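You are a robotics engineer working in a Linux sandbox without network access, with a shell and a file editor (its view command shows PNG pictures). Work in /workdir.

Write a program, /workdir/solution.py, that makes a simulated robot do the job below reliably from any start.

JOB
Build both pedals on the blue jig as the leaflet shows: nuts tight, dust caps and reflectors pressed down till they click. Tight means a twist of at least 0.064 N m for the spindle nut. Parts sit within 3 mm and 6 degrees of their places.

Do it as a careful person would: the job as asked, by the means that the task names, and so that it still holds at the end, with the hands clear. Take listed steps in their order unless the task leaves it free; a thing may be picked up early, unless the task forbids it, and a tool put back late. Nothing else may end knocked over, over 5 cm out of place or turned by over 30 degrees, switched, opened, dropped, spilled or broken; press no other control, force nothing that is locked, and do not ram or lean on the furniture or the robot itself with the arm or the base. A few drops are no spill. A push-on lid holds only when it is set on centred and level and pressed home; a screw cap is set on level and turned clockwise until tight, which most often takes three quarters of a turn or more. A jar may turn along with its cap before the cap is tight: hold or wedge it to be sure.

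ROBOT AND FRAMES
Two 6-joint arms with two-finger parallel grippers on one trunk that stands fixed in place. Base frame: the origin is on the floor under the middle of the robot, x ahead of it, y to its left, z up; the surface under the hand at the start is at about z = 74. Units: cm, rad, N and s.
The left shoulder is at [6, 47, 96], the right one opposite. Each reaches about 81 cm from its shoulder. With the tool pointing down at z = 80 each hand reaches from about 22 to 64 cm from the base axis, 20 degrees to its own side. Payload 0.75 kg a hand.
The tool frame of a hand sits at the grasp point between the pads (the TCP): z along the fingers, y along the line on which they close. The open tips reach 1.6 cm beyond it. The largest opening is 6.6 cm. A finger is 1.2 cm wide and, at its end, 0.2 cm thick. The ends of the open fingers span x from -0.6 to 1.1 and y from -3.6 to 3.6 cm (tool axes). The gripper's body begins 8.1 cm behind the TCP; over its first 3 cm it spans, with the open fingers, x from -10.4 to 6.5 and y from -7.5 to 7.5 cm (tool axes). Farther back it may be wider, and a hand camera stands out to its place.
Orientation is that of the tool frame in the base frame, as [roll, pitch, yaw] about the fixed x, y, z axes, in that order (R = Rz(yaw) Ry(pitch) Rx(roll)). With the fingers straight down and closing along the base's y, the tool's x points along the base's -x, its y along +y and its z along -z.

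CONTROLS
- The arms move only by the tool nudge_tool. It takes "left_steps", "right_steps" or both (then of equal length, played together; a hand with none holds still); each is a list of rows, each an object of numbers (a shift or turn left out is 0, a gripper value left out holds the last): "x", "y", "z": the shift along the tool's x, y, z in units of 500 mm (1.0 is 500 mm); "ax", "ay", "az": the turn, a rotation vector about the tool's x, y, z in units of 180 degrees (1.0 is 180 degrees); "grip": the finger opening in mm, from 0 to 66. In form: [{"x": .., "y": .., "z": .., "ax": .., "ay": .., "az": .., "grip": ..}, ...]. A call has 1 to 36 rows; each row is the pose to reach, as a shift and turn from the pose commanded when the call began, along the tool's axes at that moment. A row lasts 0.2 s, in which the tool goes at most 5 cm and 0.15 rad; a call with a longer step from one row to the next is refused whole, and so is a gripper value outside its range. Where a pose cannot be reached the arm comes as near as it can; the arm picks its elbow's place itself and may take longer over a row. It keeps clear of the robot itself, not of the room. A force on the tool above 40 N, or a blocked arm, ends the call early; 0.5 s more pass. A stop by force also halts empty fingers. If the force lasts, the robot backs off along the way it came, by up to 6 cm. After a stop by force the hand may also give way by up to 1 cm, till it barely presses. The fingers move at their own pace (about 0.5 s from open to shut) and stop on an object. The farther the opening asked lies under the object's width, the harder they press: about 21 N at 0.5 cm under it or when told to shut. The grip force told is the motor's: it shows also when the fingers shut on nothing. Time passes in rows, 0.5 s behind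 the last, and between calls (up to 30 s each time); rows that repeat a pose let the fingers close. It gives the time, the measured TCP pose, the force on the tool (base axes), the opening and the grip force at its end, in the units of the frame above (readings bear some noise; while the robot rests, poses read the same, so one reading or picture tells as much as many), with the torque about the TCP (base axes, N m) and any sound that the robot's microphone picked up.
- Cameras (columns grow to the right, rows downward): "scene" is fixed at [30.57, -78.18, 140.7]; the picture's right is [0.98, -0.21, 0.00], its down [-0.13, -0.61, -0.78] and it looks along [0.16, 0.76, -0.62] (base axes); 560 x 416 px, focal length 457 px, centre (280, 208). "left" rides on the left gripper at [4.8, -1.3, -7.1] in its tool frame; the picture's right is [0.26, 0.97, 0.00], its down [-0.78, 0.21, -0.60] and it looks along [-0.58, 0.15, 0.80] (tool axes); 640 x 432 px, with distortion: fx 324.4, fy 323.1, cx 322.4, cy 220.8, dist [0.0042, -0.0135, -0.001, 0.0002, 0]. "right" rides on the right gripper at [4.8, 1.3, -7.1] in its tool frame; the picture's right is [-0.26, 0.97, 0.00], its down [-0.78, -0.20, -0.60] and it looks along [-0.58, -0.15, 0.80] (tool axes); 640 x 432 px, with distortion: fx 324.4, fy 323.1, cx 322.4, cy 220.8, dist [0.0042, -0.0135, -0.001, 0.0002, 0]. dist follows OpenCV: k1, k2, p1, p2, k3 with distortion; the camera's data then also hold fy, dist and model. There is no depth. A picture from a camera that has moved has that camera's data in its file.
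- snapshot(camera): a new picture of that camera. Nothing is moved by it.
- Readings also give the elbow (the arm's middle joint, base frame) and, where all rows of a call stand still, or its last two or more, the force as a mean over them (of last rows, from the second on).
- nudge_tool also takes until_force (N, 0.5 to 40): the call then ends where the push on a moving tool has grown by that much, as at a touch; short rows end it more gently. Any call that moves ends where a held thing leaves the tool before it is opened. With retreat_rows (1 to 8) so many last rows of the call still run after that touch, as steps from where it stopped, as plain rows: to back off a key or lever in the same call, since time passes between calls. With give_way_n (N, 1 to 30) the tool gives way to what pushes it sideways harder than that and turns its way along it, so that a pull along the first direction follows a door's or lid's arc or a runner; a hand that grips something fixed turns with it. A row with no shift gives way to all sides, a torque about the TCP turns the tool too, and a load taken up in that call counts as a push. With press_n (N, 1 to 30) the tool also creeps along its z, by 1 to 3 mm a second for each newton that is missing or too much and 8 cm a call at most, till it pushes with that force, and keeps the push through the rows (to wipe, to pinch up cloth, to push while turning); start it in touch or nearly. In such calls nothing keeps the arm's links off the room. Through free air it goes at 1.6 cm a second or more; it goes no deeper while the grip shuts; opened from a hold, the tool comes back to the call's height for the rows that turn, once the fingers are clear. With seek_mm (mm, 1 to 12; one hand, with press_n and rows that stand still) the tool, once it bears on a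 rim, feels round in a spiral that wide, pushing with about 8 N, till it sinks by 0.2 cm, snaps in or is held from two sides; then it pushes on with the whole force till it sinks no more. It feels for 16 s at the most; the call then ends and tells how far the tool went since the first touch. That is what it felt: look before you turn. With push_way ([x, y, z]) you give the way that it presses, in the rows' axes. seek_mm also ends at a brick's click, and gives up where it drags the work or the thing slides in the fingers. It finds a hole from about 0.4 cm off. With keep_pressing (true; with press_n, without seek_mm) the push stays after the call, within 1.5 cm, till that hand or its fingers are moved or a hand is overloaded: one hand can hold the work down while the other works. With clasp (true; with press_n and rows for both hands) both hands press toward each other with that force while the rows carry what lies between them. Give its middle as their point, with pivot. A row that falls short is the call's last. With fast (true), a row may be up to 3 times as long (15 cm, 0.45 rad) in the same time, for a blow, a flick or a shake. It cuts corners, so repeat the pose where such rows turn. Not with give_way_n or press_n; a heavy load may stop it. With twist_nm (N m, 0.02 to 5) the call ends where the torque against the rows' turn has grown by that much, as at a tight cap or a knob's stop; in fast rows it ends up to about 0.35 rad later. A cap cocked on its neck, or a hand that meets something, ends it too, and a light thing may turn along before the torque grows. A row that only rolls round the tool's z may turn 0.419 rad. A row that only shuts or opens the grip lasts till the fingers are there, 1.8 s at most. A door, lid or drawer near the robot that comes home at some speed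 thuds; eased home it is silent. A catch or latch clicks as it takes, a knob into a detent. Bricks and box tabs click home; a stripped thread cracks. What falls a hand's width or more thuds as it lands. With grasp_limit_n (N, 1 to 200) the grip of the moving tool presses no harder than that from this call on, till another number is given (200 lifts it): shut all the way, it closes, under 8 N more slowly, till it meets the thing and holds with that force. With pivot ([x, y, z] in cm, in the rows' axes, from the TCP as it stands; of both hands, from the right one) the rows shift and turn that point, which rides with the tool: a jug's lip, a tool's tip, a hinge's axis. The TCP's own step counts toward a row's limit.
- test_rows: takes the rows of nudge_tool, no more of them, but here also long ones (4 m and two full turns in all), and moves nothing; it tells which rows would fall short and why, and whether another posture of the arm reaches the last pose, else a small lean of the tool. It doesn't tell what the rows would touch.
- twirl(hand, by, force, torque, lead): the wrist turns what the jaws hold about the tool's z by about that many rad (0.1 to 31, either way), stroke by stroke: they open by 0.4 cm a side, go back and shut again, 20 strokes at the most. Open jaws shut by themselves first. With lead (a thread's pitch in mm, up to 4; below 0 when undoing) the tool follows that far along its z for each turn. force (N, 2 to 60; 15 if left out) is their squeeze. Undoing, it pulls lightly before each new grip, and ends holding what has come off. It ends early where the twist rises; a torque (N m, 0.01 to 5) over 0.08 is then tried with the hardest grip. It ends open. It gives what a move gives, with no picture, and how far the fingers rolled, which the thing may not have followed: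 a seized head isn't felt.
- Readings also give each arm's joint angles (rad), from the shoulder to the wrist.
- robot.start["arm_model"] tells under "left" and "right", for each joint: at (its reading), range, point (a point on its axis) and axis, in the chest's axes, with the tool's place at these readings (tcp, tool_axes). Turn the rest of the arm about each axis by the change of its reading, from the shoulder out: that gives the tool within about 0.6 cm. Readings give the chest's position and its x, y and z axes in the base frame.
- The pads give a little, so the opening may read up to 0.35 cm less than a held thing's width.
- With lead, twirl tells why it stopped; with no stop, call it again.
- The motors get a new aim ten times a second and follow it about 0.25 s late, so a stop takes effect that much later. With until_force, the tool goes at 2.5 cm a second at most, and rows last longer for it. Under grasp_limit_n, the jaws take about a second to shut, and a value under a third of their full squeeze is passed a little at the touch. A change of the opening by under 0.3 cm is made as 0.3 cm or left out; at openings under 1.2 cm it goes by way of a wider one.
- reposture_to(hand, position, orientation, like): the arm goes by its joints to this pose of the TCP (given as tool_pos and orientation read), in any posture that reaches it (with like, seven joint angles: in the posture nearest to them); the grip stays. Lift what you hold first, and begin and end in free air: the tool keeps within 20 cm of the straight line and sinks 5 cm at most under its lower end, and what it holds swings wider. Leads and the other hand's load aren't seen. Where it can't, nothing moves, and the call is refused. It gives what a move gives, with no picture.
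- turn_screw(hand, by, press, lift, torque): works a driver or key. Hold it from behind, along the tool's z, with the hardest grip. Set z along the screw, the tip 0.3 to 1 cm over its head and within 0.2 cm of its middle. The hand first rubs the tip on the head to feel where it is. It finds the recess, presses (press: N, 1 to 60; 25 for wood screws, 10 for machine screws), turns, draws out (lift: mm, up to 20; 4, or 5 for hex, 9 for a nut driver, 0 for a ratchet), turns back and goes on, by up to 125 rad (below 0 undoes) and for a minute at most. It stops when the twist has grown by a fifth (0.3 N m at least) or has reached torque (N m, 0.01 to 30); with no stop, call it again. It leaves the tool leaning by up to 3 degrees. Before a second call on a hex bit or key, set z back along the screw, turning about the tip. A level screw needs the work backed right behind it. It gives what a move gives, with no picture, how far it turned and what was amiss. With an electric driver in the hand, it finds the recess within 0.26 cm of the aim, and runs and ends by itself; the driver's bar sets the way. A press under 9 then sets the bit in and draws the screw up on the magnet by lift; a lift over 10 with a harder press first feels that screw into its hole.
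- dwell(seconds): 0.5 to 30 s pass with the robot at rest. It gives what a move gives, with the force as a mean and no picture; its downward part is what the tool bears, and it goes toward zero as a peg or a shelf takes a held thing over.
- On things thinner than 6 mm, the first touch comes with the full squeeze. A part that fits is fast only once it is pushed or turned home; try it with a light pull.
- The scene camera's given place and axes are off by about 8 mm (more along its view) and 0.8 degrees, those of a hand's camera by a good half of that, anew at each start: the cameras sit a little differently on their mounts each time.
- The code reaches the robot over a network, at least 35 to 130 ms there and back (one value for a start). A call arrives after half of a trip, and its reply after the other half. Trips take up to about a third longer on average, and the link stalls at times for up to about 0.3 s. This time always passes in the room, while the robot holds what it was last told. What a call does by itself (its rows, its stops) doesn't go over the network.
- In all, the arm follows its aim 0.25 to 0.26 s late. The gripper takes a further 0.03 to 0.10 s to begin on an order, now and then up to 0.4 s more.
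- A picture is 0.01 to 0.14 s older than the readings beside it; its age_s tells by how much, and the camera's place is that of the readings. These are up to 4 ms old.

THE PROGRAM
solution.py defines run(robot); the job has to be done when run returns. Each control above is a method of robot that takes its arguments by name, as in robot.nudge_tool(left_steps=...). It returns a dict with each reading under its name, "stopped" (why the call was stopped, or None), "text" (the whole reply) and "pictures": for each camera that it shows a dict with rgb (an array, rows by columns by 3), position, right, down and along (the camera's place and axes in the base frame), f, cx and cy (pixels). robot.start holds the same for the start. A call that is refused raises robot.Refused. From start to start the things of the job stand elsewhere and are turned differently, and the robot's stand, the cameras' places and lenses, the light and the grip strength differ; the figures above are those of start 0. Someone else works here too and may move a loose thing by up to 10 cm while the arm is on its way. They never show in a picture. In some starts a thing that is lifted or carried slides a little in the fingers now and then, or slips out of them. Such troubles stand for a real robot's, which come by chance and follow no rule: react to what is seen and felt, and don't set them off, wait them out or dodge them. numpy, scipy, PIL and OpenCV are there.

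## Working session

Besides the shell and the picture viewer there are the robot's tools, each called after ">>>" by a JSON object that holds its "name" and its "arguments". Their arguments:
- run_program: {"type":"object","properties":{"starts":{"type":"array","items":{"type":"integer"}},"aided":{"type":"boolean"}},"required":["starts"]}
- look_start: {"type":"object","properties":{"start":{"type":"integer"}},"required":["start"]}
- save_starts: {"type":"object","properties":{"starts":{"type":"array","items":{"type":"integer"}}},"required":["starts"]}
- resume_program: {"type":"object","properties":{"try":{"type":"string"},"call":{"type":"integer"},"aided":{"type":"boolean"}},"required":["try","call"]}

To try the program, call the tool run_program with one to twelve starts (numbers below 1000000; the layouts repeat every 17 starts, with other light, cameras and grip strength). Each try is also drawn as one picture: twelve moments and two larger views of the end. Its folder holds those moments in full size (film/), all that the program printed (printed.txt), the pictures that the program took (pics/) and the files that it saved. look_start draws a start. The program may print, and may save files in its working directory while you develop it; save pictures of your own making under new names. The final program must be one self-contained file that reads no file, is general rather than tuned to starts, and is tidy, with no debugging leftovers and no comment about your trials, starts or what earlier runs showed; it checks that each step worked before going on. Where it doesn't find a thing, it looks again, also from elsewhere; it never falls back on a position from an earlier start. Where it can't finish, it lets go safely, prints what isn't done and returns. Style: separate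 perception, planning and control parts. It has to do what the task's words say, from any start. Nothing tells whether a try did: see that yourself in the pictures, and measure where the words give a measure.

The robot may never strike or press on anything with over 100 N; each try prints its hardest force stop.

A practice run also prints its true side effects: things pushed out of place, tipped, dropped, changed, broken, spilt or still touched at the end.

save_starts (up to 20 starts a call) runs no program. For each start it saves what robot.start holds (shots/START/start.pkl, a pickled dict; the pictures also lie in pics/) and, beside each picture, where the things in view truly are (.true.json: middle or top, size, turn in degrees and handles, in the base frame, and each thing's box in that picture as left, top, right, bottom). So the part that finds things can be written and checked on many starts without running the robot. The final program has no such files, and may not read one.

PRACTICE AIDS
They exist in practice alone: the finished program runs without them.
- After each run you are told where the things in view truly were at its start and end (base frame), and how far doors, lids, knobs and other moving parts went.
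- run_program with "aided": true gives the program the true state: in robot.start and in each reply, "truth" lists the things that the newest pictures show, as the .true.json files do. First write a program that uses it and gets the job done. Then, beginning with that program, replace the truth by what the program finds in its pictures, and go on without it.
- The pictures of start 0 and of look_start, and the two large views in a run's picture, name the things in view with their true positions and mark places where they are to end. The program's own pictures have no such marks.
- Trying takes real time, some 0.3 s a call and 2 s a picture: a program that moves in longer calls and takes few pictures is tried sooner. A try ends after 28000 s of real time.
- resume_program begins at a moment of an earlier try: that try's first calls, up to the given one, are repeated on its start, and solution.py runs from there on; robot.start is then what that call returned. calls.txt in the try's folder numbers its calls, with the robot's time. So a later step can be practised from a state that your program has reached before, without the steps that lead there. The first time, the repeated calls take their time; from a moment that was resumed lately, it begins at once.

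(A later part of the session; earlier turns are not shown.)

>>> {"name": "run_program", "arguments": {"starts": [178,179,180,181,182,183,184,185,186,187,188,189]}}

```text
start 178: the program ran to its end; ended at 3543 s after 2252 calls; force stops 5, the hardest at 45 N; side effects: none; picture: runs/054_start178/film.png
truly, at the start (base frame, cm): pedal spindle middle [50.4, 10.6, 81.7], turned -89.0 degrees; dust seal middle [35.2, 10.5, 76.4], turned -89.0 degrees; inner bearing middle [35.2, 16.3, 76.5], turned -89.0 degrees; pedal body middle [46.0, 31.8, 79.8], turned 174.0 degrees; outer bearing middle [35.1, 22.1, 76.5], turned -89.0 degrees; spindle washer middle [35.1, 27.9, 76.4], turned -89.0 degrees; pedal spindle middle [55.4, -26.6, 81.7], turned -96.0 degrees; dust seal middle [40.3, -24.9, 76.4], turned -96.0 degrees; inner bearing middle [39.6, -30.7, 76.5], turned -96.0 degrees; pedal body middle [56.0, -53.3, 78.4], turned 166.0 degrees; outer bearing middle [39.0, -36.4, 76.5], turned -96.0 degrees; spindle washer middle [38.4, -42.2, 76.4], turned -96.0 degrees; spindle nut middle [42.4, 10.5, 76.6], turned -89.0 degrees; dust cap middle [45.4, -1.0, 75.0], turned -67.0 degrees; pedal reflector middle [42.3, 22.3, 78.5], turned -89.0 degrees; pedal reflector middle [42.3, 28.1, 78.5], turned -89.0 degrees
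truly, at the end (base frame, cm): pedal body middle [54.0, -2.2, 82.2], turned 86.0 degrees; pedal body middle [54.1, -15.8, 82.2], turned 91.0 degrees; dust cap middle [53.6, -2.3, 87.7], turned 55.0 degrees; pedal reflector middle [42.3, 22.5, 78.5], turned -90.0 degrees; pedal reflector middle [42.2, 28.3, 78.5], turned -90.0 degrees; dust cap middle [54.1, -15.8, 87.3], turned -136.0 degrees; pedal reflector middle [54.2, -20.1, 83.3], turned -89.0 degrees; pedal reflector middle [54.0, -11.5, 83.3], turned 91.0 degrees; pedal parts board middle [47.4, -34.4, 76.2], turned -96.0 degrees
Not done: the left pedal's cap, the left pedal's reflector, the left pedal's reflector, br

start 179: the program ran to its end; ended at 2153 s after 1491 calls; force stops 0; side effects: none; picture: runs/054_start179/film.png
truly, at the start (base frame, cm): pedal spindle middle [62.6, 19.7, 81.7], turned -79.0 degrees; dust seal middle [47.7, 16.8, 76.4], turned -79.0 degrees; inner bearing middle [46.6, 22.5, 76.5], turned -79.0 degrees; pedal body middle [71.0, 23.5, 78.4], turned -94.0 degrees; outer bearing middle [45.5, 28.2, 76.5], turned -79.0 degrees; spindle washer middle [44.4, 33.9, 76.4], turned -79.0 degrees; pedal spindle middle [61.8, -21.0, 81.7], turned -95.0 degrees; dust seal middle [46.7, -19.8, 76.4], turned -95.0 degrees; inner bearing middle [46.2, -25.5, 76.5], turned -95.0 degrees; pedal body middle [63.4, -8.4, 78.4], turned -120.0 degrees; outer bearing middle [45.7, -31.3, 76.5], turned -95.0 degrees; spindle washer middle [45.2, -37.1, 76.4], turned -95.0 degrees; spindle nut middle [54.7, 18.1, 76.6], turned -79.0 degrees; dust cap middle [50.4, 11.3, 75.4], turned 107.0 degrees; pedal reflector middle [52.5, 29.7, 78.5], turned -79.0 degrees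; pedal reflector middle [51.4, 35.4, 78.5], turned -79.0 degrees
truly, at the end (base frame, cm): pedal body middle [54.0, 7.8, 82.2], turned -87.0 degrees; pedal body middle [54.1, -5.8, 82.2], turned -90.0 degrees; dust cap middle [54.0, 7.8, 87.3], turned 155.0 degrees; pedal reflector middle [53.7, 12.1, 83.3], turned -87.0 degrees; dust cap middle [54.0, -5.8, 87.3], turned 67.0 degrees; pedal reflector middle [54.1, -1.5, 83.3], turned -90.0 degrees; pedal parts board middle [53.7, -29.1, 76.2], turned -95.0 degrees; pedal parts board middle [53.8, 26.9, 76.2], turned -79.0 degrees
Both pedals are built.

start 180: the program ran to its end; ended at 2186 s after 1499 calls; force stops 0; side effects: none; picture: runs/054_start180/film.png
truly, at the start (base frame, cm): pedal spindle middle [54.5, 17.4, 81.7], turned -88.0 degrees; dust seal middle [39.3, 16.9, 76.4], turned -88.0 degrees; inner bearing middle [39.1, 22.7, 76.5], turned -88.0 degrees; pedal body middle [49.5, 12.4, 76.8], turned -176.0 degrees; outer bearing middle [38.9, 28.5, 76.5], turned -88.0 degrees; spindle washer middle [38.7, 34.2, 76.4], turned -88.0 degrees; pedal spindle middle [62.7, -25.7, 81.7], turned -78.0 degrees; dust seal middle [47.9, -29.0, 76.4], turned -78.0 degrees; inner bearing middle [49.1, -34.7, 76.5], turned -78.0 degrees; pedal body middle [67.6, -41.8, 79.8], turned -131.0 degrees; outer bearing middle [50.4, -40.4, 76.5], turned -78.0 degrees; spindle washer middle [51.6, -46.0, 76.4], turned -78.0 degrees; spindle nut middle [46.5, 17.1, 76.6], turned -88.0 degrees; dust cap middle [69.6, 30.8, 75.0], turned -156.0 degrees; pedal reflector middle [46.1, 28.9, 78.5], turned -88.0 degrees; pedal reflector middle [45.8, 34.7, 78.5], turned -88.0 degrees
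truly, at the end (base frame, cm): pedal body middle [54.1, 2.8, 82.2], turned 89.0 degrees; pedal body middle [54.0, -10.8, 82.2], turned 89.0 degrees; dust cap middle [54.1, 2.8, 87.3], turned -136.0 degrees; pedal reflector middle [54.0, -1.5, 83.4], turned -91.0 degrees; pedal reflector middle [54.2, 7.1, 83.4], turned -91.0 degrees; dust cap middle [54.0, -10.8, 87.3], turned -46.0 degrees; pedal reflector middle [54.1, -6.5, 83.4], turned -91.0 degrees; pedal reflector middle [54.0, -15.1, 83.3], turned -91.0 degrees; pedal parts board middle [47.0, 25.9, 76.2], turned -88.0 degrees; pedal parts board middle [57.4, -35.7, 76.2], turned -78.0 degrees
Both pedals are built.

start 181: the program ran to its end; ended at 2036 s after 1377 calls; force stops 0; side effects: none; picture: runs/054_start181/film.png
truly, at the start (base frame, cm): pedal spindle middle [67.7, 23.3, 81.7], turned -86.0 degrees; dust seal middle [52.5, 22.2, 76.4], turned -86.0 degrees; inner bearing middle [52.1, 28.0, 76.5], turned -86.0 degrees; pedal body middle [40.2, 18.9, 78.4], turned 113.0 degrees; outer bearing middle [51.6, 33.7, 76.5], turned -86.0 degrees; spindle washer middle [51.2, 39.5, 76.4], turned -86.0 degrees; pedal spindle middle [60.4, -14.6, 81.7], turned -95.0 degrees; dust seal middle [45.3, -13.3, 76.4], turned -95.0 degrees; inner bearing middle [44.8, -19.1, 76.5], turned -95.0 degrees; pedal body middle [37.9, -25.2, 78.4], turned 59.0 degrees; outer bearing middle [44.3, -24.9, 76.5], turned -95.0 degrees; spindle washer middle [43.8, -30.6, 76.4], turned -95.0 degrees; spindle nut middle [59.7, 22.7, 76.6], turned -86.0 degrees; dust cap middle [57.2, 48.7, 75.0], turned 86.0 degrees; pedal reflector middle [58.8, 34.5, 78.5], turned -86.0 degrees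; pedal reflector middle [58.3, 40.3, 78.5], turned -86.0 degrees
truly, at the end (base frame, cm): pedal body middle [54.0, 12.9, 82.2], turned -91.0 degrees; pedal body middle [54.0, -0.9, 82.2], turned -91.0 degrees; dust cap middle [54.0, 12.9, 87.3], turned 98.0 degrees; pedal reflector middle [53.9, 8.6, 83.3], turned -91.0 degrees; dust cap middle [54.0, -0.9, 87.3], turned 47.0 degrees; pedal reflector middle [54.1, 3.4, 83.3], turned -91.0 degrees; pedal reflector middle [54.0, -5.2, 83.4], turned -91.0 degrees
Both pedals are built.

start 182: the program ran to its end; ended at 2131 s after 1488 calls; force stops 0; side effects: none; picture: runs/054_start182/film.png
truly, at the start (base frame, cm): pedal spindle middle [66.4, 22.0, 81.7], turned -94.0 degrees; dust seal middle [51.3, 23.1, 76.4], turned -94.0 degrees; inner bearing middle [51.6, 28.9, 76.5], turned -94.0 degrees; pedal body middle [66.9, 9.4, 78.4], turned 59.0 degrees; outer bearing middle [52.0, 34.7, 76.5], turned -94.0 degrees; spindle washer middle [52.4, 40.4, 76.4], turned -94.0 degrees; pedal spindle middle [60.9, -20.8, 81.7], turned -103.0 degrees; dust seal middle [46.0, -17.4, 76.4], turned -103.0 degrees; inner bearing middle [44.8, -23.1, 76.5], turned -103.0 degrees; pedal body middle [43.5, -41.8, 78.4], turned 11.0 degrees; outer bearing middle [43.5, -28.7, 76.5], turned -103.0 degrees; spindle washer middle [42.2, -34.4, 76.4], turned -103.0 degrees; spindle nut middle [58.4, 22.6, 76.6], turned -94.0 degrees; dust cap middle [48.5, 13.1, 75.0], turned 47.0 degrees; pedal reflector middle [59.2, 34.4, 78.5], turned -94.0 degrees; pedal reflector middle [59.6, 40.2, 78.5], turned -94.0 degrees
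truly, at the end (base frame, cm): pedal body middle [54.0, 7.7, 82.2], turned -89.0 degrees; pedal body middle [54.0, -5.8, 82.2], turned 91.0 degrees; dust cap middle [54.0, 7.7, 87.3], turned 0.0 degrees; pedal reflector middle [54.1, 3.4, 83.3], turned -89.0 degrees; pedal reflector middle [53.9, 12.0, 83.3], turned -89.0 degrees; dust cap middle [54.0, -5.8, 87.3], turned 110.0 degrees; pedal reflector middle [53.9, -1.5, 83.3], turned -89.0 degrees; pedal reflector middle [54.1, -10.1, 83.3], turned -89.0 degrees; pedal parts board middle [51.9, -27.6, 76.2], turned -103.0 degrees
Both pedals are built.

start 183: the program ran to its end; ended at 1846 s after 1005 calls; force stops 0; side effects: none; picture: runs/054_start183/film.png
truly, at the start (base frame, cm): pedal spindle middle [65.7, 22.0, 81.7], turned -91.0 degrees; dust seal middle [50.5, 22.2, 76.4], turned -91.0 degrees; inner bearing middle [50.6, 28.0, 76.5], turned -91.0 degrees; pedal body middle [63.4, 10.0, 78.4], turned 125.0 degrees; outer bearing middle [50.6, 33.8, 76.5], turned -91.0 degrees; spindle washer middle [50.7, 39.6, 76.4], turned -91.0 degrees; pedal spindle middle [64.9, -19.4, 81.7], turned -88.0 degrees; dust seal middle [49.7, -19.9, 76.4], turned -88.0 degrees; inner bearing middle [49.9, -25.7, 76.5], turned -88.0 degrees; pedal body middle [69.0, -3.7, 78.4], turned 126.0 degrees; outer bearing middle [50.0, -31.5, 76.5], turned -88.0 degrees; spindle washer middle [50.2, -37.2, 76.4], turned -88.0 degrees; spindle nut middle [57.7, 22.1, 76.6], turned -91.0 degrees; dust cap middle [45.0, 7.7, 75.0], turned 85.0 degrees; pedal reflector middle [57.8, 33.9, 78.5], turned -91.0 degrees; pedal reflector middle [57.9, 39.7, 78.5], turned -91.0 degrees
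truly, at the end (base frame, cm): pedal body middle [54.0, 7.7, 82.2], turned 93.0 degrees; pedal spindle middle [54.0, -5.8, 81.5], turned -90.0 degrees; inner bearing middle [54.0, -5.9, 78.0], turned -18.0 degrees; pedal body middle [71.7, 0.4, 75.1], turned 105.0 degrees; outer bearing middle [50.0, -31.5, 76.5], turned -88.0 degrees; spindle washer middle [50.2, -37.3, 76.4], turned -88.0 degrees; dust cap middle [54.0, 7.7, 87.3], turned -16.0 degrees; pedal reflector middle [54.2, 3.4, 83.3], turned -87.0 degrees; pedal reflector middle [53.8, 12.0, 83.4], turned -87.0 degrees; spindle nut middle [56.8, -19.6, 76.6], turned -88.0 degrees; dust cap middle [38.7, -13.0, 75.0], turned 96.0 degrees; pedal reflector middle [57.2, -31.4, 78.5], turned -88.0 degrees; pedal reflector middle [57.4, -37.2, 78.5], turned -88.0 degrees
Not done: the right pedal's body, the right pedal's outer bearing, the right pedal's washe

start 184: the program ran to its end; ended at 2084 s after 1334 calls; force stops 0; side effects: none; picture: runs/054_start184/film.png
truly, at the start (base frame, cm): pedal spindle middle [63.8, 10.3, 81.7], turned -100.0 degrees; dust seal middle [48.8, 12.8, 76.4], turned -100.0 degrees; inner bearing middle [49.8, 18.5, 76.5], turned -100.0 degrees; pedal body middle [37.6, 21.6, 78.4], turned -54.0 degrees; outer bearing middle [50.8, 24.2, 76.5], turned -100.0 degrees; spindle washer middle [51.7, 29.9, 76.4], turned -100.0 degrees; pedal spindle middle [52.9, -21.2, 81.7], turned -91.0 degrees; dust seal middle [37.7, -20.8, 76.4], turned -91.0 degrees; inner bearing middle [37.6, -26.6, 76.5], turned -91.0 degrees; pedal body middle [60.6, -6.0, 78.4], turned -142.0 degrees; outer bearing middle [37.4, -32.4, 76.5], turned -91.0 degrees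; spindle washer middle [37.3, -38.2, 76.4], turned -91.0 degrees; spindle nut middle [55.9, 11.6, 76.6], turned -100.0 degrees; dust cap middle [38.9, 4.3, 75.0], turned -10.0 degrees; pedal reflector middle [57.9, 23.2, 78.5], turned -100.0 degrees; pedal reflector middle [58.9, 28.9, 78.5], turned -100.0 degrees
truly, at the end (base frame, cm): pedal body middle [54.0, 2.9, 82.2], turned 91.0 degrees; pedal body middle [54.0, -10.8, 82.2], turned 89.0 degrees; dust cap middle [54.0, 2.9, 87.3], turned 27.0 degrees; pedal reflector middle [54.1, -1.4, 83.3], turned -89.0 degrees; pedal reflector middle [53.9, 7.1, 83.3], turned -89.0 degrees; dust cap middle [54.0, -10.8, 87.3], turned 42.0 degrees; pedal reflector middle [54.0, -15.1, 83.3], turned -91.0 degrees; pedal parts board middle [45.4, -29.7, 76.2], turned -91.0 degrees
Both pedals are built.

start 185: the program ran to its end; ended at 2059 s after 1365 calls; force stops 0; side effects: none; picture: runs/054_start185/film.png
truly, at the start (base frame, cm): pedal spindle middle [68.1, 27.0, 81.7], turned -65.0 degrees; dust seal middle [54.4, 20.5, 76.4], turned -65.0 degrees; inner bearing middle [51.9, 25.8, 76.5], turned -65.0 degrees; pedal body middle [38.2, 32.7, 75.1], turned 116.0 degrees; outer bearing middle [49.4, 31.0, 76.5], turned -65.0 degrees; spindle washer middle [46.9, 36.3, 76.4], turned -65.0 degrees; pedal spindle middle [57.8, -22.1, 81.7], turned -91.0 degrees; dust seal middle [42.6, -21.9, 76.4], turned -91.0 degrees; inner bearing middle [42.5, -27.7, 76.5], turned -91.0 degrees; pedal body middle [69.8, -28.4, 78.4], turned 91.0 degrees; outer bearing middle [42.4, -33.5, 76.5], turned -91.0 degrees; spindle washer middle [42.3, -39.3, 76.4], turned -91.0 degrees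; spindle nut middle [60.9, 23.6, 76.6], turned -65.0 degrees; dust cap middle [63.4, 30.0, 76.4], turned -9.0 degrees; pedal reflector middle [55.8, 34.3, 78.5], turned -65.0 degrees; pedal reflector middle [53.3, 39.5, 78.5], turned -65.0 degrees
truly, at the end (base frame, cm): pedal body middle [54.1, 7.8, 82.2], turned -92.0 degrees; pedal body middle [54.0, -5.8, 82.2], turned 91.0 degrees; dust cap middle [54.1, 7.8, 87.3], turned -80.0 degrees; pedal reflector middle [53.9, 3.5, 83.3], turned -92.0 degrees; pedal reflector middle [54.2, 12.1, 83.3], turned -92.0 degrees; dust cap middle [54.0, -5.8, 87.3], turned 61.0 degrees; pedal reflector middle [54.0, -1.5, 83.4], turned -89.0 degrees; pedal reflector middle [54.1, -10.1, 83.3], turned -89.0 degrees; pedal parts board middle [50.3, -30.7, 76.2], turned -91.0 degrees; pedal parts board middle [57.7, 31.9, 76.2], turned -64.0 degrees
Both pedals are built.

start 186: the program ran to its end; ended at 2278 s after 1540 calls; force stops 0; side effects: none; picture: runs/054_start186/film.png
truly, at the start (base frame, cm): pedal spindle middle [51.4, 19.2, 81.7], turned -107.0 degrees; dust seal middle [36.8, 23.5, 76.4], turned -107.0 degrees; inner bearing middle [38.4, 29.0, 76.5], turned -107.0 degrees; pedal body middle [37.0, 48.6, 78.4], turned -151.0 degrees; outer bearing middle [40.1, 34.6, 76.5], turned -107.0 degrees; spindle washer middle [41.7, 40.2, 76.4], turned -107.0 degrees; pedal spindle middle [62.1, -14.7, 81.7], turned -85.0 degrees; dust seal middle [47.0, -16.1, 76.4], turned -85.0 degrees; inner bearing middle [47.5, -21.9, 76.5], turned -85.0 degrees; pedal body middle [63.5, -39.7, 78.4], turned 35.0 degrees; outer bearing middle [48.0, -27.6, 76.5], turned -85.0 degrees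; spindle washer middle [48.6, -33.4, 76.4], turned -85.0 degrees; spindle nut middle [43.7, 21.4, 76.6], turned -107.0 degrees; dust cap middle [59.6, 44.4, 75.0], turned 101.0 degrees; pedal reflector middle [47.0, 32.7, 78.5], turned -107.0 degrees; pedal reflector middle [48.7, 38.3, 78.5], turned -107.0 degrees
truly, at the end (base frame, cm): pedal body middle [54.0, 7.8, 82.2], turned -90.0 degrees; pedal spindle middle [54.0, -5.8, 81.5], turned -93.0 degrees; pedal body middle [54.0, -5.8, 82.2], turned -91.0 degrees; dust cap middle [54.0, 7.8, 87.3], turned 97.0 degrees; pedal reflector middle [54.1, 12.1, 83.3], turned -90.0 degrees; pedal reflector middle [54.0, 3.5, 83.3], turned -90.0 degrees; dust cap middle [54.0, -5.8, 87.3], turned 143.0 degrees; pedal reflector middle [54.0, -10.1, 83.3], turned -91.0 degrees; pedal reflector middle [54.1, -1.5, 83.3], turned -91.0 degrees; pedal parts board middle [47.0, 29.5, 76.2], turned -106.0 degrees
Both pedals are built.

start 187: the program ran to its end; ended at 2750 s after 1632 calls; force stops 0; side effects: none; picture: runs/054_start187/film.png
truly, at the start (base frame, cm): pedal spindle middle [50.8, 17.9, 81.7], turned -96.0 degrees; dust seal middle [35.7, 19.4, 76.4], turned -96.0 degrees; inner bearing middle [36.3, 25.1, 76.5], turned -96.0 degrees; pedal body middle [55.4, 38.2, 79.8], turned -166.0 degrees; outer bearing middle [36.8, 30.9, 76.5], turned -96.0 degrees; spindle washer middle [37.4, 36.7, 76.4], turned -96.0 degrees; pedal spindle middle [64.0, -16.2, 81.7], turned -88.0 degrees; dust seal middle [48.8, -16.8, 76.4], turned -88.0 degrees; inner bearing middle [49.0, -22.6, 76.5], turned -88.0 degrees; pedal body middle [43.6, -5.1, 78.4], turned 61.0 degrees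; outer bearing middle [49.2, -28.4, 76.5], turned -88.0 degrees; spindle washer middle [49.4, -34.2, 76.4], turned -88.0 degrees; spindle nut middle [42.9, 18.7, 76.6], turned -96.0 degrees; dust cap middle [45.2, 44.1, 75.0], turned 4.0 degrees; pedal reflector middle [44.0, 30.4, 78.5], turned -96.0 degrees; pedal reflector middle [44.6, 36.2, 78.5], turned -96.0 degrees
truly, at the end (base frame, cm): pedal body middle [53.9, 7.8, 82.2], turned -91.0 degrees; outer bearing middle [54.0, 7.8, 86.4], turned -26.0 degrees; spindle washer middle [54.0, 7.8, 86.7], turned -163.0 degrees; pedal spindle middle [54.0, -5.8, 81.5], turned -92.0 degrees; pedal body middle [54.0, -5.7, 82.2], turned -89.0 degrees; spindle nut middle [54.0, 7.8, 87.2], turned 146.0 degrees; pedal reflector middle [44.1, 30.4, 78.5], turned -95.0 degrees; pedal reflector middle [44.7, 36.1, 78.5], turned -95.0 degrees; pedal reflector middle [53.9, -1.4, 83.4], turned -89.0 degrees; pedal parts board middle [44.7, 27.3, 76.2], turned -95.0 degrees
Not done: the left pedal's cap, the left pedal's reflector, the left pedal's reflector.

start 188: the program ran to its end; ended at 2222 s after 1507 calls; force stops 0; side effects: none; picture: runs/054_start188/film.png
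truly, at the start (base frame, cm): pedal spindle middle [68.1, 23.3, 81.7], turned -74.0 degrees; dust seal middle [53.5, 19.2, 76.4], turned -74.0 degrees; inner bearing middle [51.9, 24.8, 76.5], turned -74.0 degrees; pedal body middle [38.6, 30.1, 78.4], turned -2.0 degrees; outer bearing middle [50.4, 30.4, 76.5], turned -74.0 degrees; spindle washer middle [48.8, 36.0, 76.4], turned -74.0 degrees; pedal spindle middle [63.8, -21.8, 81.7], turned -93.0 degrees; dust seal middle [48.6, -20.9, 76.4], turned -93.0 degrees; inner bearing middle [48.2, -26.7, 76.5], turned -93.0 degrees; pedal body middle [38.2, -9.6, 78.4], turned -80.0 degrees; outer bearing middle [47.9, -32.5, 76.5], turned -93.0 degrees; spindle washer middle [47.5, -38.3, 76.4], turned -93.0 degrees; spindle nut middle [60.4, 21.2, 76.6], turned -74.0 degrees; dust cap middle [45.0, 5.4, 75.0], turned 13.0 degrees; pedal reflector middle [57.2, 32.5, 78.5], turned -74.0 degrees; pedal reflector middle [55.7, 38.1, 78.5], turned -74.0 degrees
truly, at the end (base frame, cm): pedal body middle [54.0, 7.7, 82.2], turned -92.0 degrees; pedal spindle middle [54.0, -5.8, 81.5], turned -93.0 degrees; pedal body middle [54.0, -5.9, 82.2], turned 90.0 degrees; dust cap middle [54.1, 7.7, 87.3], turned 73.0 degrees; pedal reflector middle [54.2, 12.0, 83.3], turned -92.0 degrees; pedal reflector middle [53.9, 3.4, 83.3], turned -92.0 degrees; dust cap middle [54.0, -5.9, 87.3], turned -11.0 degrees; pedal reflector middle [54.0, -1.6, 83.3], turned -90.0 degrees; pedal reflector middle [54.1, -10.2, 83.3], turned -90.0 degrees; pedal parts board middle [56.0, -30.1, 76.2], turned -94.0 degrees
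Both pedals are built.

start 189: the program ran to its end; ended at 3365 s after 1543 calls; force stops 0; side effects: none; picture: runs/054_start189/film.png
truly, at the start (base frame, cm): pedal spindle middle [60.6, 19.7, 81.7], turned -83.0 degrees; dust seal middle [45.5, 17.9, 76.4], turned -83.0 degrees; inner bearing middle [44.8, 23.7, 76.5], turned -83.0 degrees; pedal body middle [48.7, 10.3, 78.4], turned 106.0 degrees; outer bearing middle [44.1, 29.5, 76.5], turned -83.0 degrees; spindle washer middle [43.5, 35.2, 76.4], turned -83.0 degrees; pedal spindle middle [62.2, -18.8, 81.7], turned -84.0 degrees; dust seal middle [47.1, -20.5, 76.4], turned -84.0 degrees; inner bearing middle [47.8, -26.2, 76.5], turned -84.0 degrees; pedal body middle [39.5, -9.9, 78.4], turned 33.0 degrees; spindle nut middle [52.6, 18.8, 76.6], turned -83.0 degrees; dust cap middle [65.6, 7.1, 75.0], turned -22.0 degrees; pedal reflector middle [51.3, 30.5, 78.5], turned -83.0 degrees; pedal reflector middle [50.6, 36.3, 78.5], turned -83.0 degrees; spindle nut middle [54.3, -19.7, 76.6], turned -84.0 degrees; dust cap middle [41.8, 4.7, 75.0], turned -5.0 degrees
truly, at the end (base frame, cm): pedal body middle [54.0, 7.7, 82.2], turned 85.0 degrees; pedal spindle middle [54.0, -5.8, 81.5], turned -86.0 degrees; pedal body middle [54.0, -5.8, 82.2], turned 84.0 degrees; spindle washer middle [53.6, -4.2, 86.5], turned 28.0 degrees; dust cap middle [54.0, 7.7, 87.3], turned 6.0 degrees; pedal reflector middle [51.4, 30.4, 78.5], turned -83.0 degrees; pedal reflector middle [54.4, 12.0, 83.3], turned -95.0 degrees; dust cap middle [34.7, 0.8, 75.0], turned -10.0 degrees; pedal reflector middle [55.6, -31.4, 78.5], turned -84.0 degrees; pedal reflector middle [56.2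, -37.2, 78.5], turned -84.0 degrees; pedal parts board middle [52.5, 27.5, 76.2], turned -83.0 degrees; pedal parts board middle [56.1, -28.3, 76.2], turned -84.0 degrees
Not done: the right pedal's washer, the right pedal's nut, the right pedal's cap, the left
```

```bash
cd /workdir; cp solution.py tmp/solution_054.py; for s in 178 179 180 181 182 183 184 185 186 187 188 189; do echo "== $s"; grep "== BUILD\|MISHAP\|thud\|DRAG\|STOP" runs/054_start$s/log.txt | grep -v "neither hand\|lies out of reach" | awk '/== BUILD/{b=$0; next} {if (b) {split(b,a," "); printf "\n  [%s %s %s %s]", a[1], a[5], a[7], a[8]; b=""} n=$1; $1=""; printf " %s%s;", n, substr($0,1,44)}' | sed 's/MISHAP the/!/g; s/ heard//g' | cut -c1-260 | head -n 22; echo; done
```

```text
== 178

  [#518 left nut t=761] #835 STOP stopped in row 6 (right hand): the hel; #847 STOP stopped in row 6 (right hand): the hel; #859 STOP stopped in row 6 (right hand): the hel;
  [#1296 left cap t=1825] #1372 ! cap is not in its place;
  [#1372 left cap t=1921] #1390 ! fingertips slid off the cap; #1391 thud;
  [#1392 left cap t=1966] #1512 STOP stopped in row 9 (right hand): the for; #1528 STOP stopped in row 11 (right hand): the fo; #1532 ! cap does not click;
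  [#1532 left cap t=2222] #1546 STOP stopped in row 10 (right hand): the fo; #1562 STOP stopped in row 10 (right hand): the fo; #1566 ! cap does not click;
  [#1566 left cap t=2274] #1582 STOP stopped in row 10 (right hand): the fo; #1584 ! fingertips slid off the cap;
  [#1586 left cap t=2307] #1604 ! fingertips slid off the cap;
  [#1653 right reflector t=2430] #1672 ! reflector is no longer there;
  [#1730 right reflector t=2561] #1861 ! body does not turn as it should; #1937 ! body does not turn as it should; #2010 ! body does not turn as it should; #2085 ! body does not turn as it should; #2160 ! body does not turn as it should; #2235 ! body does not 

== 179

== 180

== 181

== 182

== 183

  [#334 right body t=503] #354 STOP stopped in row 6 (right hand): the hel; #355 ! body has left the fingers;
  [#356 right body t=542] #374 MISHAP no grasp takes the body to its place;
  [#374 right body t=604] #391 MISHAP no grasp takes the body to its place;
  [#391 right body t=686] #408 MISHAP no grasp takes the body to its place;
  [#408 right body t=774] #424 MISHAP no grasp takes the body to its place;
  [#424 right body t=849] #440 MISHAP no grasp takes the body to its place;

== 184

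== 185

== 186

  [#399 right body t=571] #419 STOP stopped in row 7 (right hand): the hel; #419 thud; #420 ! body has left the fingers;

== 187

  [#1113 left cap t=1671] #1129 STOP stopped in row 9 (left hand): the held; #1129 thud; #1130 ! cap has left the fingers;
  [#1130 left cap t=1700] #1170 ! cap was not found;
  [#1170 left cap t=1787] #1211 ! cap was not found;
  [#1211 left cap t=1903] #1242 ! cap was not found;
  [#1242 left cap t=1961] #1275 ! cap was not found;
  [#1275 left cap t=2040] #1308 ! cap was not found;
  [#1308 right cap t=2112] #1347 ! cap was not found;
  [#1402 right reflector t=2301] #1442 ! cap was not found;
  [#1496 right reflector t=2473] #1536 ! cap was not found;

== 188

== 189

  [#539 right washer t=814] #583 ! washer is not in its place;
  [#583 right washer t=874] #651 DRAG left washer free [53.5 12.1 75. ] tilt; #689 ! washer is no longer there;
  [#689 right washer t=1284] #705 MISHAP no grasp takes the washer to its pla;
  [#705 right washer t=1347] #781 ! washer was not found;
  [#781 right washer t=1588] #862 ! washer was not found;
  [#862 right washer t=1847] #888 MISHAP no grasp takes the washer to its pla;
  [#888 left nut t=1952] #971 ! washer was not found;
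  [#1276 left cap t=2671] #1353 ! washer was not found;
  [#1404 left reflector t=2987] #1486 ! washer was not found;
```

```bash
cd /workdir; awk '{n=substr($1,2)+0} n>=518 && n<=900' runs/054_start178/log.txt | grep -v "  look\|settled\|neither hand\|out of reach\|  grip 2.3\|  track body" | grep -v "  twist 0.0[0-3]\|twist -0" | cut -c1-170 | awk 'NR<=20 || (substr($1,2)+0)>=800' | head -n 90
```

```text
#518 confirms True washer ['washe 0.78/35'] presence 0.93
#518 == BUILD the left pedal's nut t=761 cpu=252
#518 plan 1.3 left final pt [0.  0.  0.3] skew 0 way 0 az 1 lean -40 at [41.1 10.9 77.4] -> az -30 lean -40 at [52.7 -1.6 88.6]
#519 INSPECT left
#521   track nut 0.81/58 nut free [41.8 10.9 76.6] tilt 0 yaw 31
#521 plan 1.3 left final pt [0.  0.  0.3] skew 0 way 0 az 1 lean -40 at [41.  10.8 77.4] -> az -30 lean -40 at [52.7 -1.6 88.6]
#521 PICK left
#523   track nut 0.72/61 nut free [41.8 10.8 76.6] tilt 0 yaw 31
#525   track nut 0.70/70 nut free [41.8 10.8 76.6] tilt 0 yaw 31
#530   track nut 0.69/76 nut free [41.9 10.8 76.6] tilt 0 yaw 31
#537   grip 0 gap 1.22 N 29.4 Fz 1.7 tz -0.09
#539   track nut 0.94/76 (array([0.03, 0.  , 1.47]), array([-155.59,   41.3 ,  -54.53]))
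#539 plan 1.1 left final pt [0.  0.  0.3] skew 0 way 0 az 2 lean -40 at [40.8 10.7 80. ] -> az -30 lean -39 at [52.6 -1.5 88.6]
#539 INSERT left
#541   track nut 0.89/69 (array([0.03, 0.01, 1.46]), array([-155.44,   41.94,  -54.68]))
#543   track nut 0.82/67 (array([0.03, 0.01, 1.45]), array([-155.49,   41.95,  -54.47]))
#545   track nut 0.83/67 (array([0.04, 0.01, 1.45]), array([-155.44,   42.09,  -54.35]))
#545  feel [-1.12 -0.24] h 13.33 up 0.00 F [ 0.9 -0.9  2. ]
#547  sunk to 12.74 F [-3.4  3.   4.6]
#548   track nut 0.84/66 (array([0.04, 0.01, 1.45]), array([-155.5 ,   42.2 ,  -54.35]))
#802   grip 0 gap 1.9 N 17.7 Fz 0.7 tz 0.03
#803  stroke free from 48 n 35
#810   grip 0 gap 1.92 N 19.6 Fz -0.1 tz -0.03
#814  stroke free from 12 n 36
#818   grip 0 gap 1.67 N 17.6 Fz 1.9 tz 0.04
#821  stroke free from 48 n 37
#824   grip 0 gap 1.63 N 17.2 Fz 2.3 tz 0.03
#825  stroke free from 48 n 38
#828   grip 0 gap 1.33 N 18.7 Fz 4.1 tz 0.04
#829   twist 0.040 gap 1.26 Fz 2.8 z 88.92
#829  stroke free from 48 n 39
#834   grip 0 gap 1.28 N 17.1 Fz -5.0 tz 0.07
#835 STOP stopped in row 6 (right hand): the held thing left the tool; the commanded pose is now the measured one
#836  stroke lost from 48 n 39
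#846   grip 0 gap 1.34 N 18.3 Fz -0.6 tz -0.02
#847 STOP stopped in row 6 (right hand): the held thing left the tool; the commanded pose is now the measured one
#848  stroke lost from 48 n 39
#858   grip 0 gap 1.92 N 19.5 Fz -1.0 tz 0.02
#859 STOP stopped in row 6 (right hand): the held thing left the tool; the commanded pose is now the measured one
#860  stroke lost from 48 n 39
#866 confirms True nut ['nut 0.81/43'] presence 0.95
#872   grip 0 gap 1.7 N 17.1 Fz 3.1 tz 0.03
#873   twist 0.040 gap 1.5 Fz 4.1 z 88.56
#873  stroke free from 48 n 40
#879   grip 0 gap 1.97 N 18.7 Fz -0.1 tz -0.02
#880  stroke free from 48 n 41
#886   grip 0 gap 1.68 N 17.6 Fz -3.7 tz 0.02
#887  stroke free from 48 n 42
#894   grip 0 gap 1.43 N 16.5 Fz -1.0 tz -0.03
#895  stroke free from 48 n 43
#899   grip 0 gap 1.38 N 16.1 Fz 0.5 tz 0.05
#900  stroke free from 48 n 44
```

```bash
cd /workdir; awk '{n=substr($1,2)+0} n>=1296 && n<=1420' runs/054_start178/log.txt | grep -v "  look\|settled\|neither hand\|out of reach\|  grip 2.3\|  track body" | cut -c1-170 | head -n 90
```

```text
#1296 == BUILD the left pedal's cap t=1825 cpu=354
#1296 plan 1.0 right final pt [0.  0.  1.1] skew 0 way 0 az 13 lean -33 at [44.1 -0.9 75.8] -> az 20 lean -33 at [52.8 -2.2 88.3]
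#1296 INSPECT right
#1298 spot True cap free [44.8 -0.8 74.9] tilt 1 yaw 25 [(1298, 'cap 0.94/121')]
#1298 plan 1.0 right final pt [0.  0.  1.1] skew 0 way 0 az 6 lean -34 at [44.1 -0.9 75.8] -> az 20 lean -33 at [52.8 -2.2 88.3]
#1298 PICK right
#1300   track cap 0.91/146 cap free [44.8 -0.8 75. ] tilt 1 yaw 26
#1302   track cap 0.89/167 cap free [44.8 -0.7 75. ] tilt 1 yaw 26
#1305   track cap 0.95/204 cap free [44.8 -0.7 75. ] tilt 1 yaw 25
#1309   grip 0 gap 2.45 N 20.3 Fz 0.3 tz -0.09
#1311   track cap 0.93/213 (array([-0.52, -0.  ,  1.78]), array([-164.18,   30.4 ,  -49.27]))
#1311 plan 0.7 right final pt [0.  0.  1.1] skew 0 way 0 az 6 lean -34 at [44. -1. 78.] -> az 19 lean -34 at [52.8 -2.2 88.2]
#1311 INSERT right
#1313   track cap 0.92/213 (array([-0.5 , -0.01,  1.77]), array([-164.08,   30.47,  -49.19]))
#1315   track cap 0.93/213 (array([-0.5 , -0.01,  1.76]), array([-163.95,   30.61,  -49.21]))
#1317   track cap 0.92/213 (array([-0.5 , -0.01,  1.76]), array([-163.95,   30.62,  -49.02]))
#1317  feel [ 1.7  -1.18] h 12.89 up -0.02 F [0.1 0.5 1.2]
#1319  sunk to 11.72 F [0.4 1.3 8.5]
#1320   track cap 0.92/211 (array([-0.5 , -0.  ,  1.76]), array([-164.02,   30.72,  -48.91]))
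#1320  feel [-0.74 -1.09] h 11.74 up -0.02 F [0.4 1.3 8.5]
#1323  sunk to 11.67 F [-4.2 -4.3  4.8]
#1324   track cap 0.79/212 (array([-0.49,  0.  ,  1.76]), array([-164.13,   30.89,  -48.78]))
#1324  feel [0.65 2.5 ] h 11.71 up -0.01 F [-4.2 -4.3  4.8]
#1326  sunk to 11.72 F [1.7 0.9 8.8]
#1327   track cap 0.90/211 (array([-0.49,  0.01,  1.75]), array([-164.15,   31.05,  -48.99]))
#1327  feel [-0.82  0.82] h 11.74 up -0.02 F [1.7 0.9 8.8]
#1329  sunk to 11.71 F [-2.1 -2.1  5.6]
#1330   track cap 0.91/211 (array([-0.49,  0.01,  1.75]), array([-164.1 ,   31.01,  -49.14]))
#1330  feel [-3.15 -0.32] h 11.72 up -0.02 F [-2.1 -2.1  5.6]
#1332  sunk to 11.73 F [ 2.   1.7 10.8]
#1333   track cap 0.79/213 (array([-0.48,  0.01,  1.75]), array([-164.23,   30.98,  -49.03]))
#1333  feel [0.43 1.15] h 11.77 up -0.01 F [ 2.   1.7 10.8]
#1335  sunk to 11.70 F [-4.2 -4.3  6.4]
#1336   track cap 0.92/212 (array([-0.48,  0.01,  1.74]), array([-164.12,   31.05,  -49.23]))
#1336  feel [-1.23 -0.31] h 11.72 up -0.02 F [-4.2 -4.3  6.4]
#1338  sunk to 11.69 F [1.1 0.3 7.3]
#1339   track cap 0.91/209 (array([-0.49,  0.01,  1.74]), array([-164.09,   31.07,  -49.49]))
#1339  feel [-0.95  1.22] h 11.76 up -0.01 F [1.1 0.3 7.3]
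#1341  sunk to 11.73 F [0.6 1.8 8.8]
#1342   track cap 0.92/216 (array([-0.48,  0.01,  1.74]), array([-163.98,   31.15,  -49.65]))
#1342  feel [ 0.59 -0.55] h 11.74 up -0.01 F [0.6 1.8 8.8]
#1344  sunk to 11.70 F [-0.1 -0.6  6. ]
#1345   track cap 0.86/212 (array([-0.48,  0.01,  1.73]), array([-163.98,   31.17,  -49.56]))
#1345  feel [ 1.09 -1.52] h 11.73 up -0.01 F [-0.1 -0.6  6. ]
#1347  sunk to 11.71 F [2.  2.1 9. ]
#1348   track cap 0.78/208 (array([-0.48,  0.01,  1.74]), array([-164.01,   31.23,  -49.44]))
#1348  feel [ 2.34 -0.39] h 11.73 up -0.01 F [2.  2.1 9. ]
#1350  sunk to 11.75 F [1.5 1.9 9.4]
#1351   track cap 0.80/215 (array([-0.48,  0.01,  1.74]), array([-164.02,   31.32,  -49.44]))
#1351  feel [1.17 0.42] h 11.76 up -0.00 F [1.5 1.9 9.4]
#1353  sunk to 11.71 F [-0.2 -1.4  5. ]
#1354   track cap 0.90/213 (array([-0.48,  0.02,  1.73]), array([-163.93,   31.33,  -49.74]))
#1354  feel [-2.13  0.32] h 11.74 up -0.01 F [-0.2 -1.4  5. ]
#1356  sunk to 11.69 F [-1.  -0.5  7.7]
#1357   track cap 0.83/213 (array([-0.48,  0.02,  1.73]), array([-163.88,   31.39,  -49.97]))
#1357  feel [-0.29  2.23] h 11.71 up -0.01 F [-1.  -0.5  7.7]
#1359  sunk to 11.67 F [-3.  -3.5  5.6]
#1360   track cap 0.91/211 (array([-0.48,  0.02,  1.72]), array([-163.8 ,   31.42,  -50.12]))
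#1360  feel [-0.23 -0.57] h 11.70 up -0.01 F [-3.  -3.5  5.6]
#1362  sunk to 11.67 F [-1.2 -0.2  7.9]
#1363   track cap 0.85/215 (array([-0.48,  0.02,  1.72]), array([-163.72,   31.46,  -50.23]))
#1363  feel [0.1  1.48] h 11.72 up -0.01 F [-1.2 -0.2  7.9]
#1365  sunk to 11.71 F [-3.6 -2.6  6. ]
#1366   track cap 0.88/210 (array([-0.48,  0.02,  1.72]), array([-163.67,   31.46,  -50.34]))
#1366  feel [-1.37 -1.33] h 11.72 up -0.01 F [-3.6 -2.6  6. ]
#1368   grip 3.58 gap 3.54 N 0.0 Fz -0.1 tz 0.01
#1370 confirms False cap ['cap 0.19/146'] presence 0.92
#1372 confirms False cap ['cap 0.19/105'] presence 0.92
#1372 MISHAP the cap is not in its place
#1372 PRINT Mishap: the cap is not in its place.
#1372 == BUILD the left pedal's cap t=1921 cpu=390
#1378 confirms True cap ['cap 0.69/103'] presence 0.98
#1378 confirms True cap ['cap 0.47/124'] presence 0.98
#1378   pressing 0.6 right az 40 lean 37 at [0. 0. 0.]
#1378 PRESS right
#1380   grip 0 gap 0.0 N 20.1 Fz 0.8 tz -0.03
#1389  push 16.0 True [ 3.91 -6.97 -4.2 ] F [2.6 0.1 7.9] gap 0.0
#1390 MISHAP the fingertips slid off the cap
#1391 heard thud
#1392 confirms False cap ['cap 0.22/68'] presence 0.21
#1392 PRINT Mishap: the fingertips slid off the cap.
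#1392 == BUILD the left pedal's cap t=1966 cpu=398
#1398 confirms False cap ['cap 0.09/111'] presence 0.25
#1398 confirms False cap ['cap 0.09/121'] presence 0.20
#1398 FIND cap lost [53.7 -2.  87.2] tilt 1 yaw 39
#1407 leads [array([45.5, -3.5, 75. ])]
#1417 spot True cap free [45.4 -3.6 75. ] tilt 0 yaw 75 [(1411, 'cap 0.94/85'), (1415, 'cap 0.95/96'), (1417, 'cap 0.87/113')]
#1417 plan 1.0 right final pt [0.  0.  1.1] skew 0 way 0 az -5 lean -40 at [44.7 -3.5 75.7] -> az 20 lean -40 at [52.8 -2.2 88.2]
#1417 INSPECT right
#1419 spot True cap free [45.4 -3.5 75. ] tilt 1 yaw 71 [(1419, 'cap 0.95/113')]
```

```bash
cd /workdir; awk '{n=substr($1,2)+0} n>=548 && n<=1090' runs/054_start178/log.txt | grep "washer\|grip 0\|stroke tight\|CENTRE\|SCREW\|feel\|BUILD\|confirms" | sed 's/ N .*//; s/  grip 0 gap//' | cut -c1-100 | awk '{printf "%s | ", $0} END {print ""}' | fold -w 220; awk '{n=substr($1,2)+0} n>=470 && n<=518' runs/054_start178/log.txt | grep "feel\|sunk\|confirms\|BUILD"| cut -c1-120
```

```text
#548  feel [-0.39 -2.36] h 12.67 up 0.01 F [-3.4  3.   4.6] | #550  feel [ 0.04 -1.41] h 13.17 up -0.11 F [-3.7  5.2  0.1] | #554  feel [ 0.84 -1.02] h 12.52 up -0.01 F [-0.3  0.9  4.3] | #556  feel [ 0.62 -0.55] h 12.62
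 up 0.47 F [ 4.1 -5.9 -1.8] | #560 confirms True nut ['nut 0.85/58'] presence 0.97 | #561 SCREW right | #571  1.39 | #576  1.24 | #580  1.33 | #585  1.34 | #594  1.26 | #602  1.26 | #607 washer [ 0.02 -0.02] | #607 SCREW
 right | #614  1.33 | #622  1.33 | #627  1.24 | #632  1.33 | #639  1.26 | #647  1.33 | #653  1.33 | #658  1.33 | #664  1.26 | #672  1.26 | #679  1.33 | #685  1.34 | #692  1.34 | #700  1.34 | #708  1.33 | #716  1.34 | #72
1  1.33 | #725  1.33 | #733  1.34 | #738  1.33 | #744  1.33 | #748  1.33 | #754  0.0 | #764  1.43 | #770  1.41 | #775  1.24 | #780  1.33 | #785  0.0 | #793  1.26 | #797  1.28 | #802  1.9 | #810  1.92 | #818  1.67 | #824 
 1.63 | #828  1.33 | #834  1.28 | #846  1.34 | #858  1.92 | #866 confirms True nut ['nut 0.81/43'] presence 0.95 | #872  1.7 | #879  1.97 | #886  1.68 | #894  1.43 | #899  1.38 | #906  1.24 | #913  1.1 | #919  1.22 | #93
0  1.34 | #940  2.19 | #952  stroke tight from 12 n 48 | #956 == BUILD the right pedal's nut t=1371 cpu=304 | #971  1.22 | #980  feel [-2.2  -0.04] h 12.63 up 0.01 F [-0.9  0.2  2. ] | #982  feel [-2.08  0.35] h 12.65 up
 -0.00 F [-3.3 -3.   6.7] | #985  feel [3.56 0.66] h 12.96 up -0.02 F [ 0.1 -0.3 -2.1] | #988  feel [ 2.93 -0.58] h 12.70 up -0.00 F [-0.1  1.   7.6] | #990  feel [4.53 2.77] h 13.17 up -0.04 F [-0.9 -1.1 -1.6] | #993  f
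eel [0.05 0.65] h 12.52 up 0.00 F [0.  0.4 7.2] | #997  feel [0.47 0.77] h 12.61 up 0.08 F [ 0.6  0.8 -4.3] | #1000  feel [0.6  0.41] h 12.52 up -0.02 F [-1.6 -0.5  8.4] | #1004  feel [0.42 0.46] h 12.63 up -0.00 F [ 1.9
  0.7 -4.6] | #1007  feel [0.57 0.08] h 12.47 up -0.01 F [-2.8 -2.4 10.8] | #1011  feel [0.33 0.18] h 12.60 up 0.06 F [ 2.   1.6 -5.2] | #1014  feel [ 0.45 -0.11] h 12.50 up -0.02 F [-2.  -1.1  9.9] | #1018  feel [0.29 0
.02] h 12.55 up 0.06 F [ 1.8  0.7 -4.3] | #1021  feel [ 0.37 -0.22] h 12.51 up -0.01 F [-1.9 -1.1  8.1] | #1025  feel [ 0.14 -0.29] h 12.54 up 0.33 F [ 1.9  3.7 -3.9] | #1029 confirms True nut ['nut 0.91/72'] presence 0.
93 | #1029 SCREW right | #1037  1.41 | #1042  1.36 | #1049  1.26 | #1055  1.34 | #1063  1.34 | #1068  1.33 | #1073 washer [-0.06 -0.02] | #1073 SCREW right | #1079  1.24 | #1083  1.26 | #1087  1.26 | 
#480  feel [ 1.08 -0.94] h 13.36 up -0.00 F [-0.3  0.1  1.4]
#481  sunk to 12.04 F [ 1.3 -1.3  1.5]
#482  feel [-0.47  0.6 ] h 11.97 up 0.01 F [ 1.3 -1.3  1.5]
#486 confirms True washer ['washe 0.79/37'] presence 0.88
#486 == BUILD the right pedal's washer t=716 cpu=240
#511  feel [-0.54  0.7 ] h 13.08 up -0.01 F [-2.  -0.7  1.1]
#513  sunk to 12.06 F [-0.3 -0.2  1.5]
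#514  feel [0.82 0.32] h 12.15 up -0.02 F [-0.3 -0.2  1.5]
#518 confirms True washer ['washe 0.78/35'] presence 0.93
#518 == BUILD the left pedal's nut t=761 cpu=252
```

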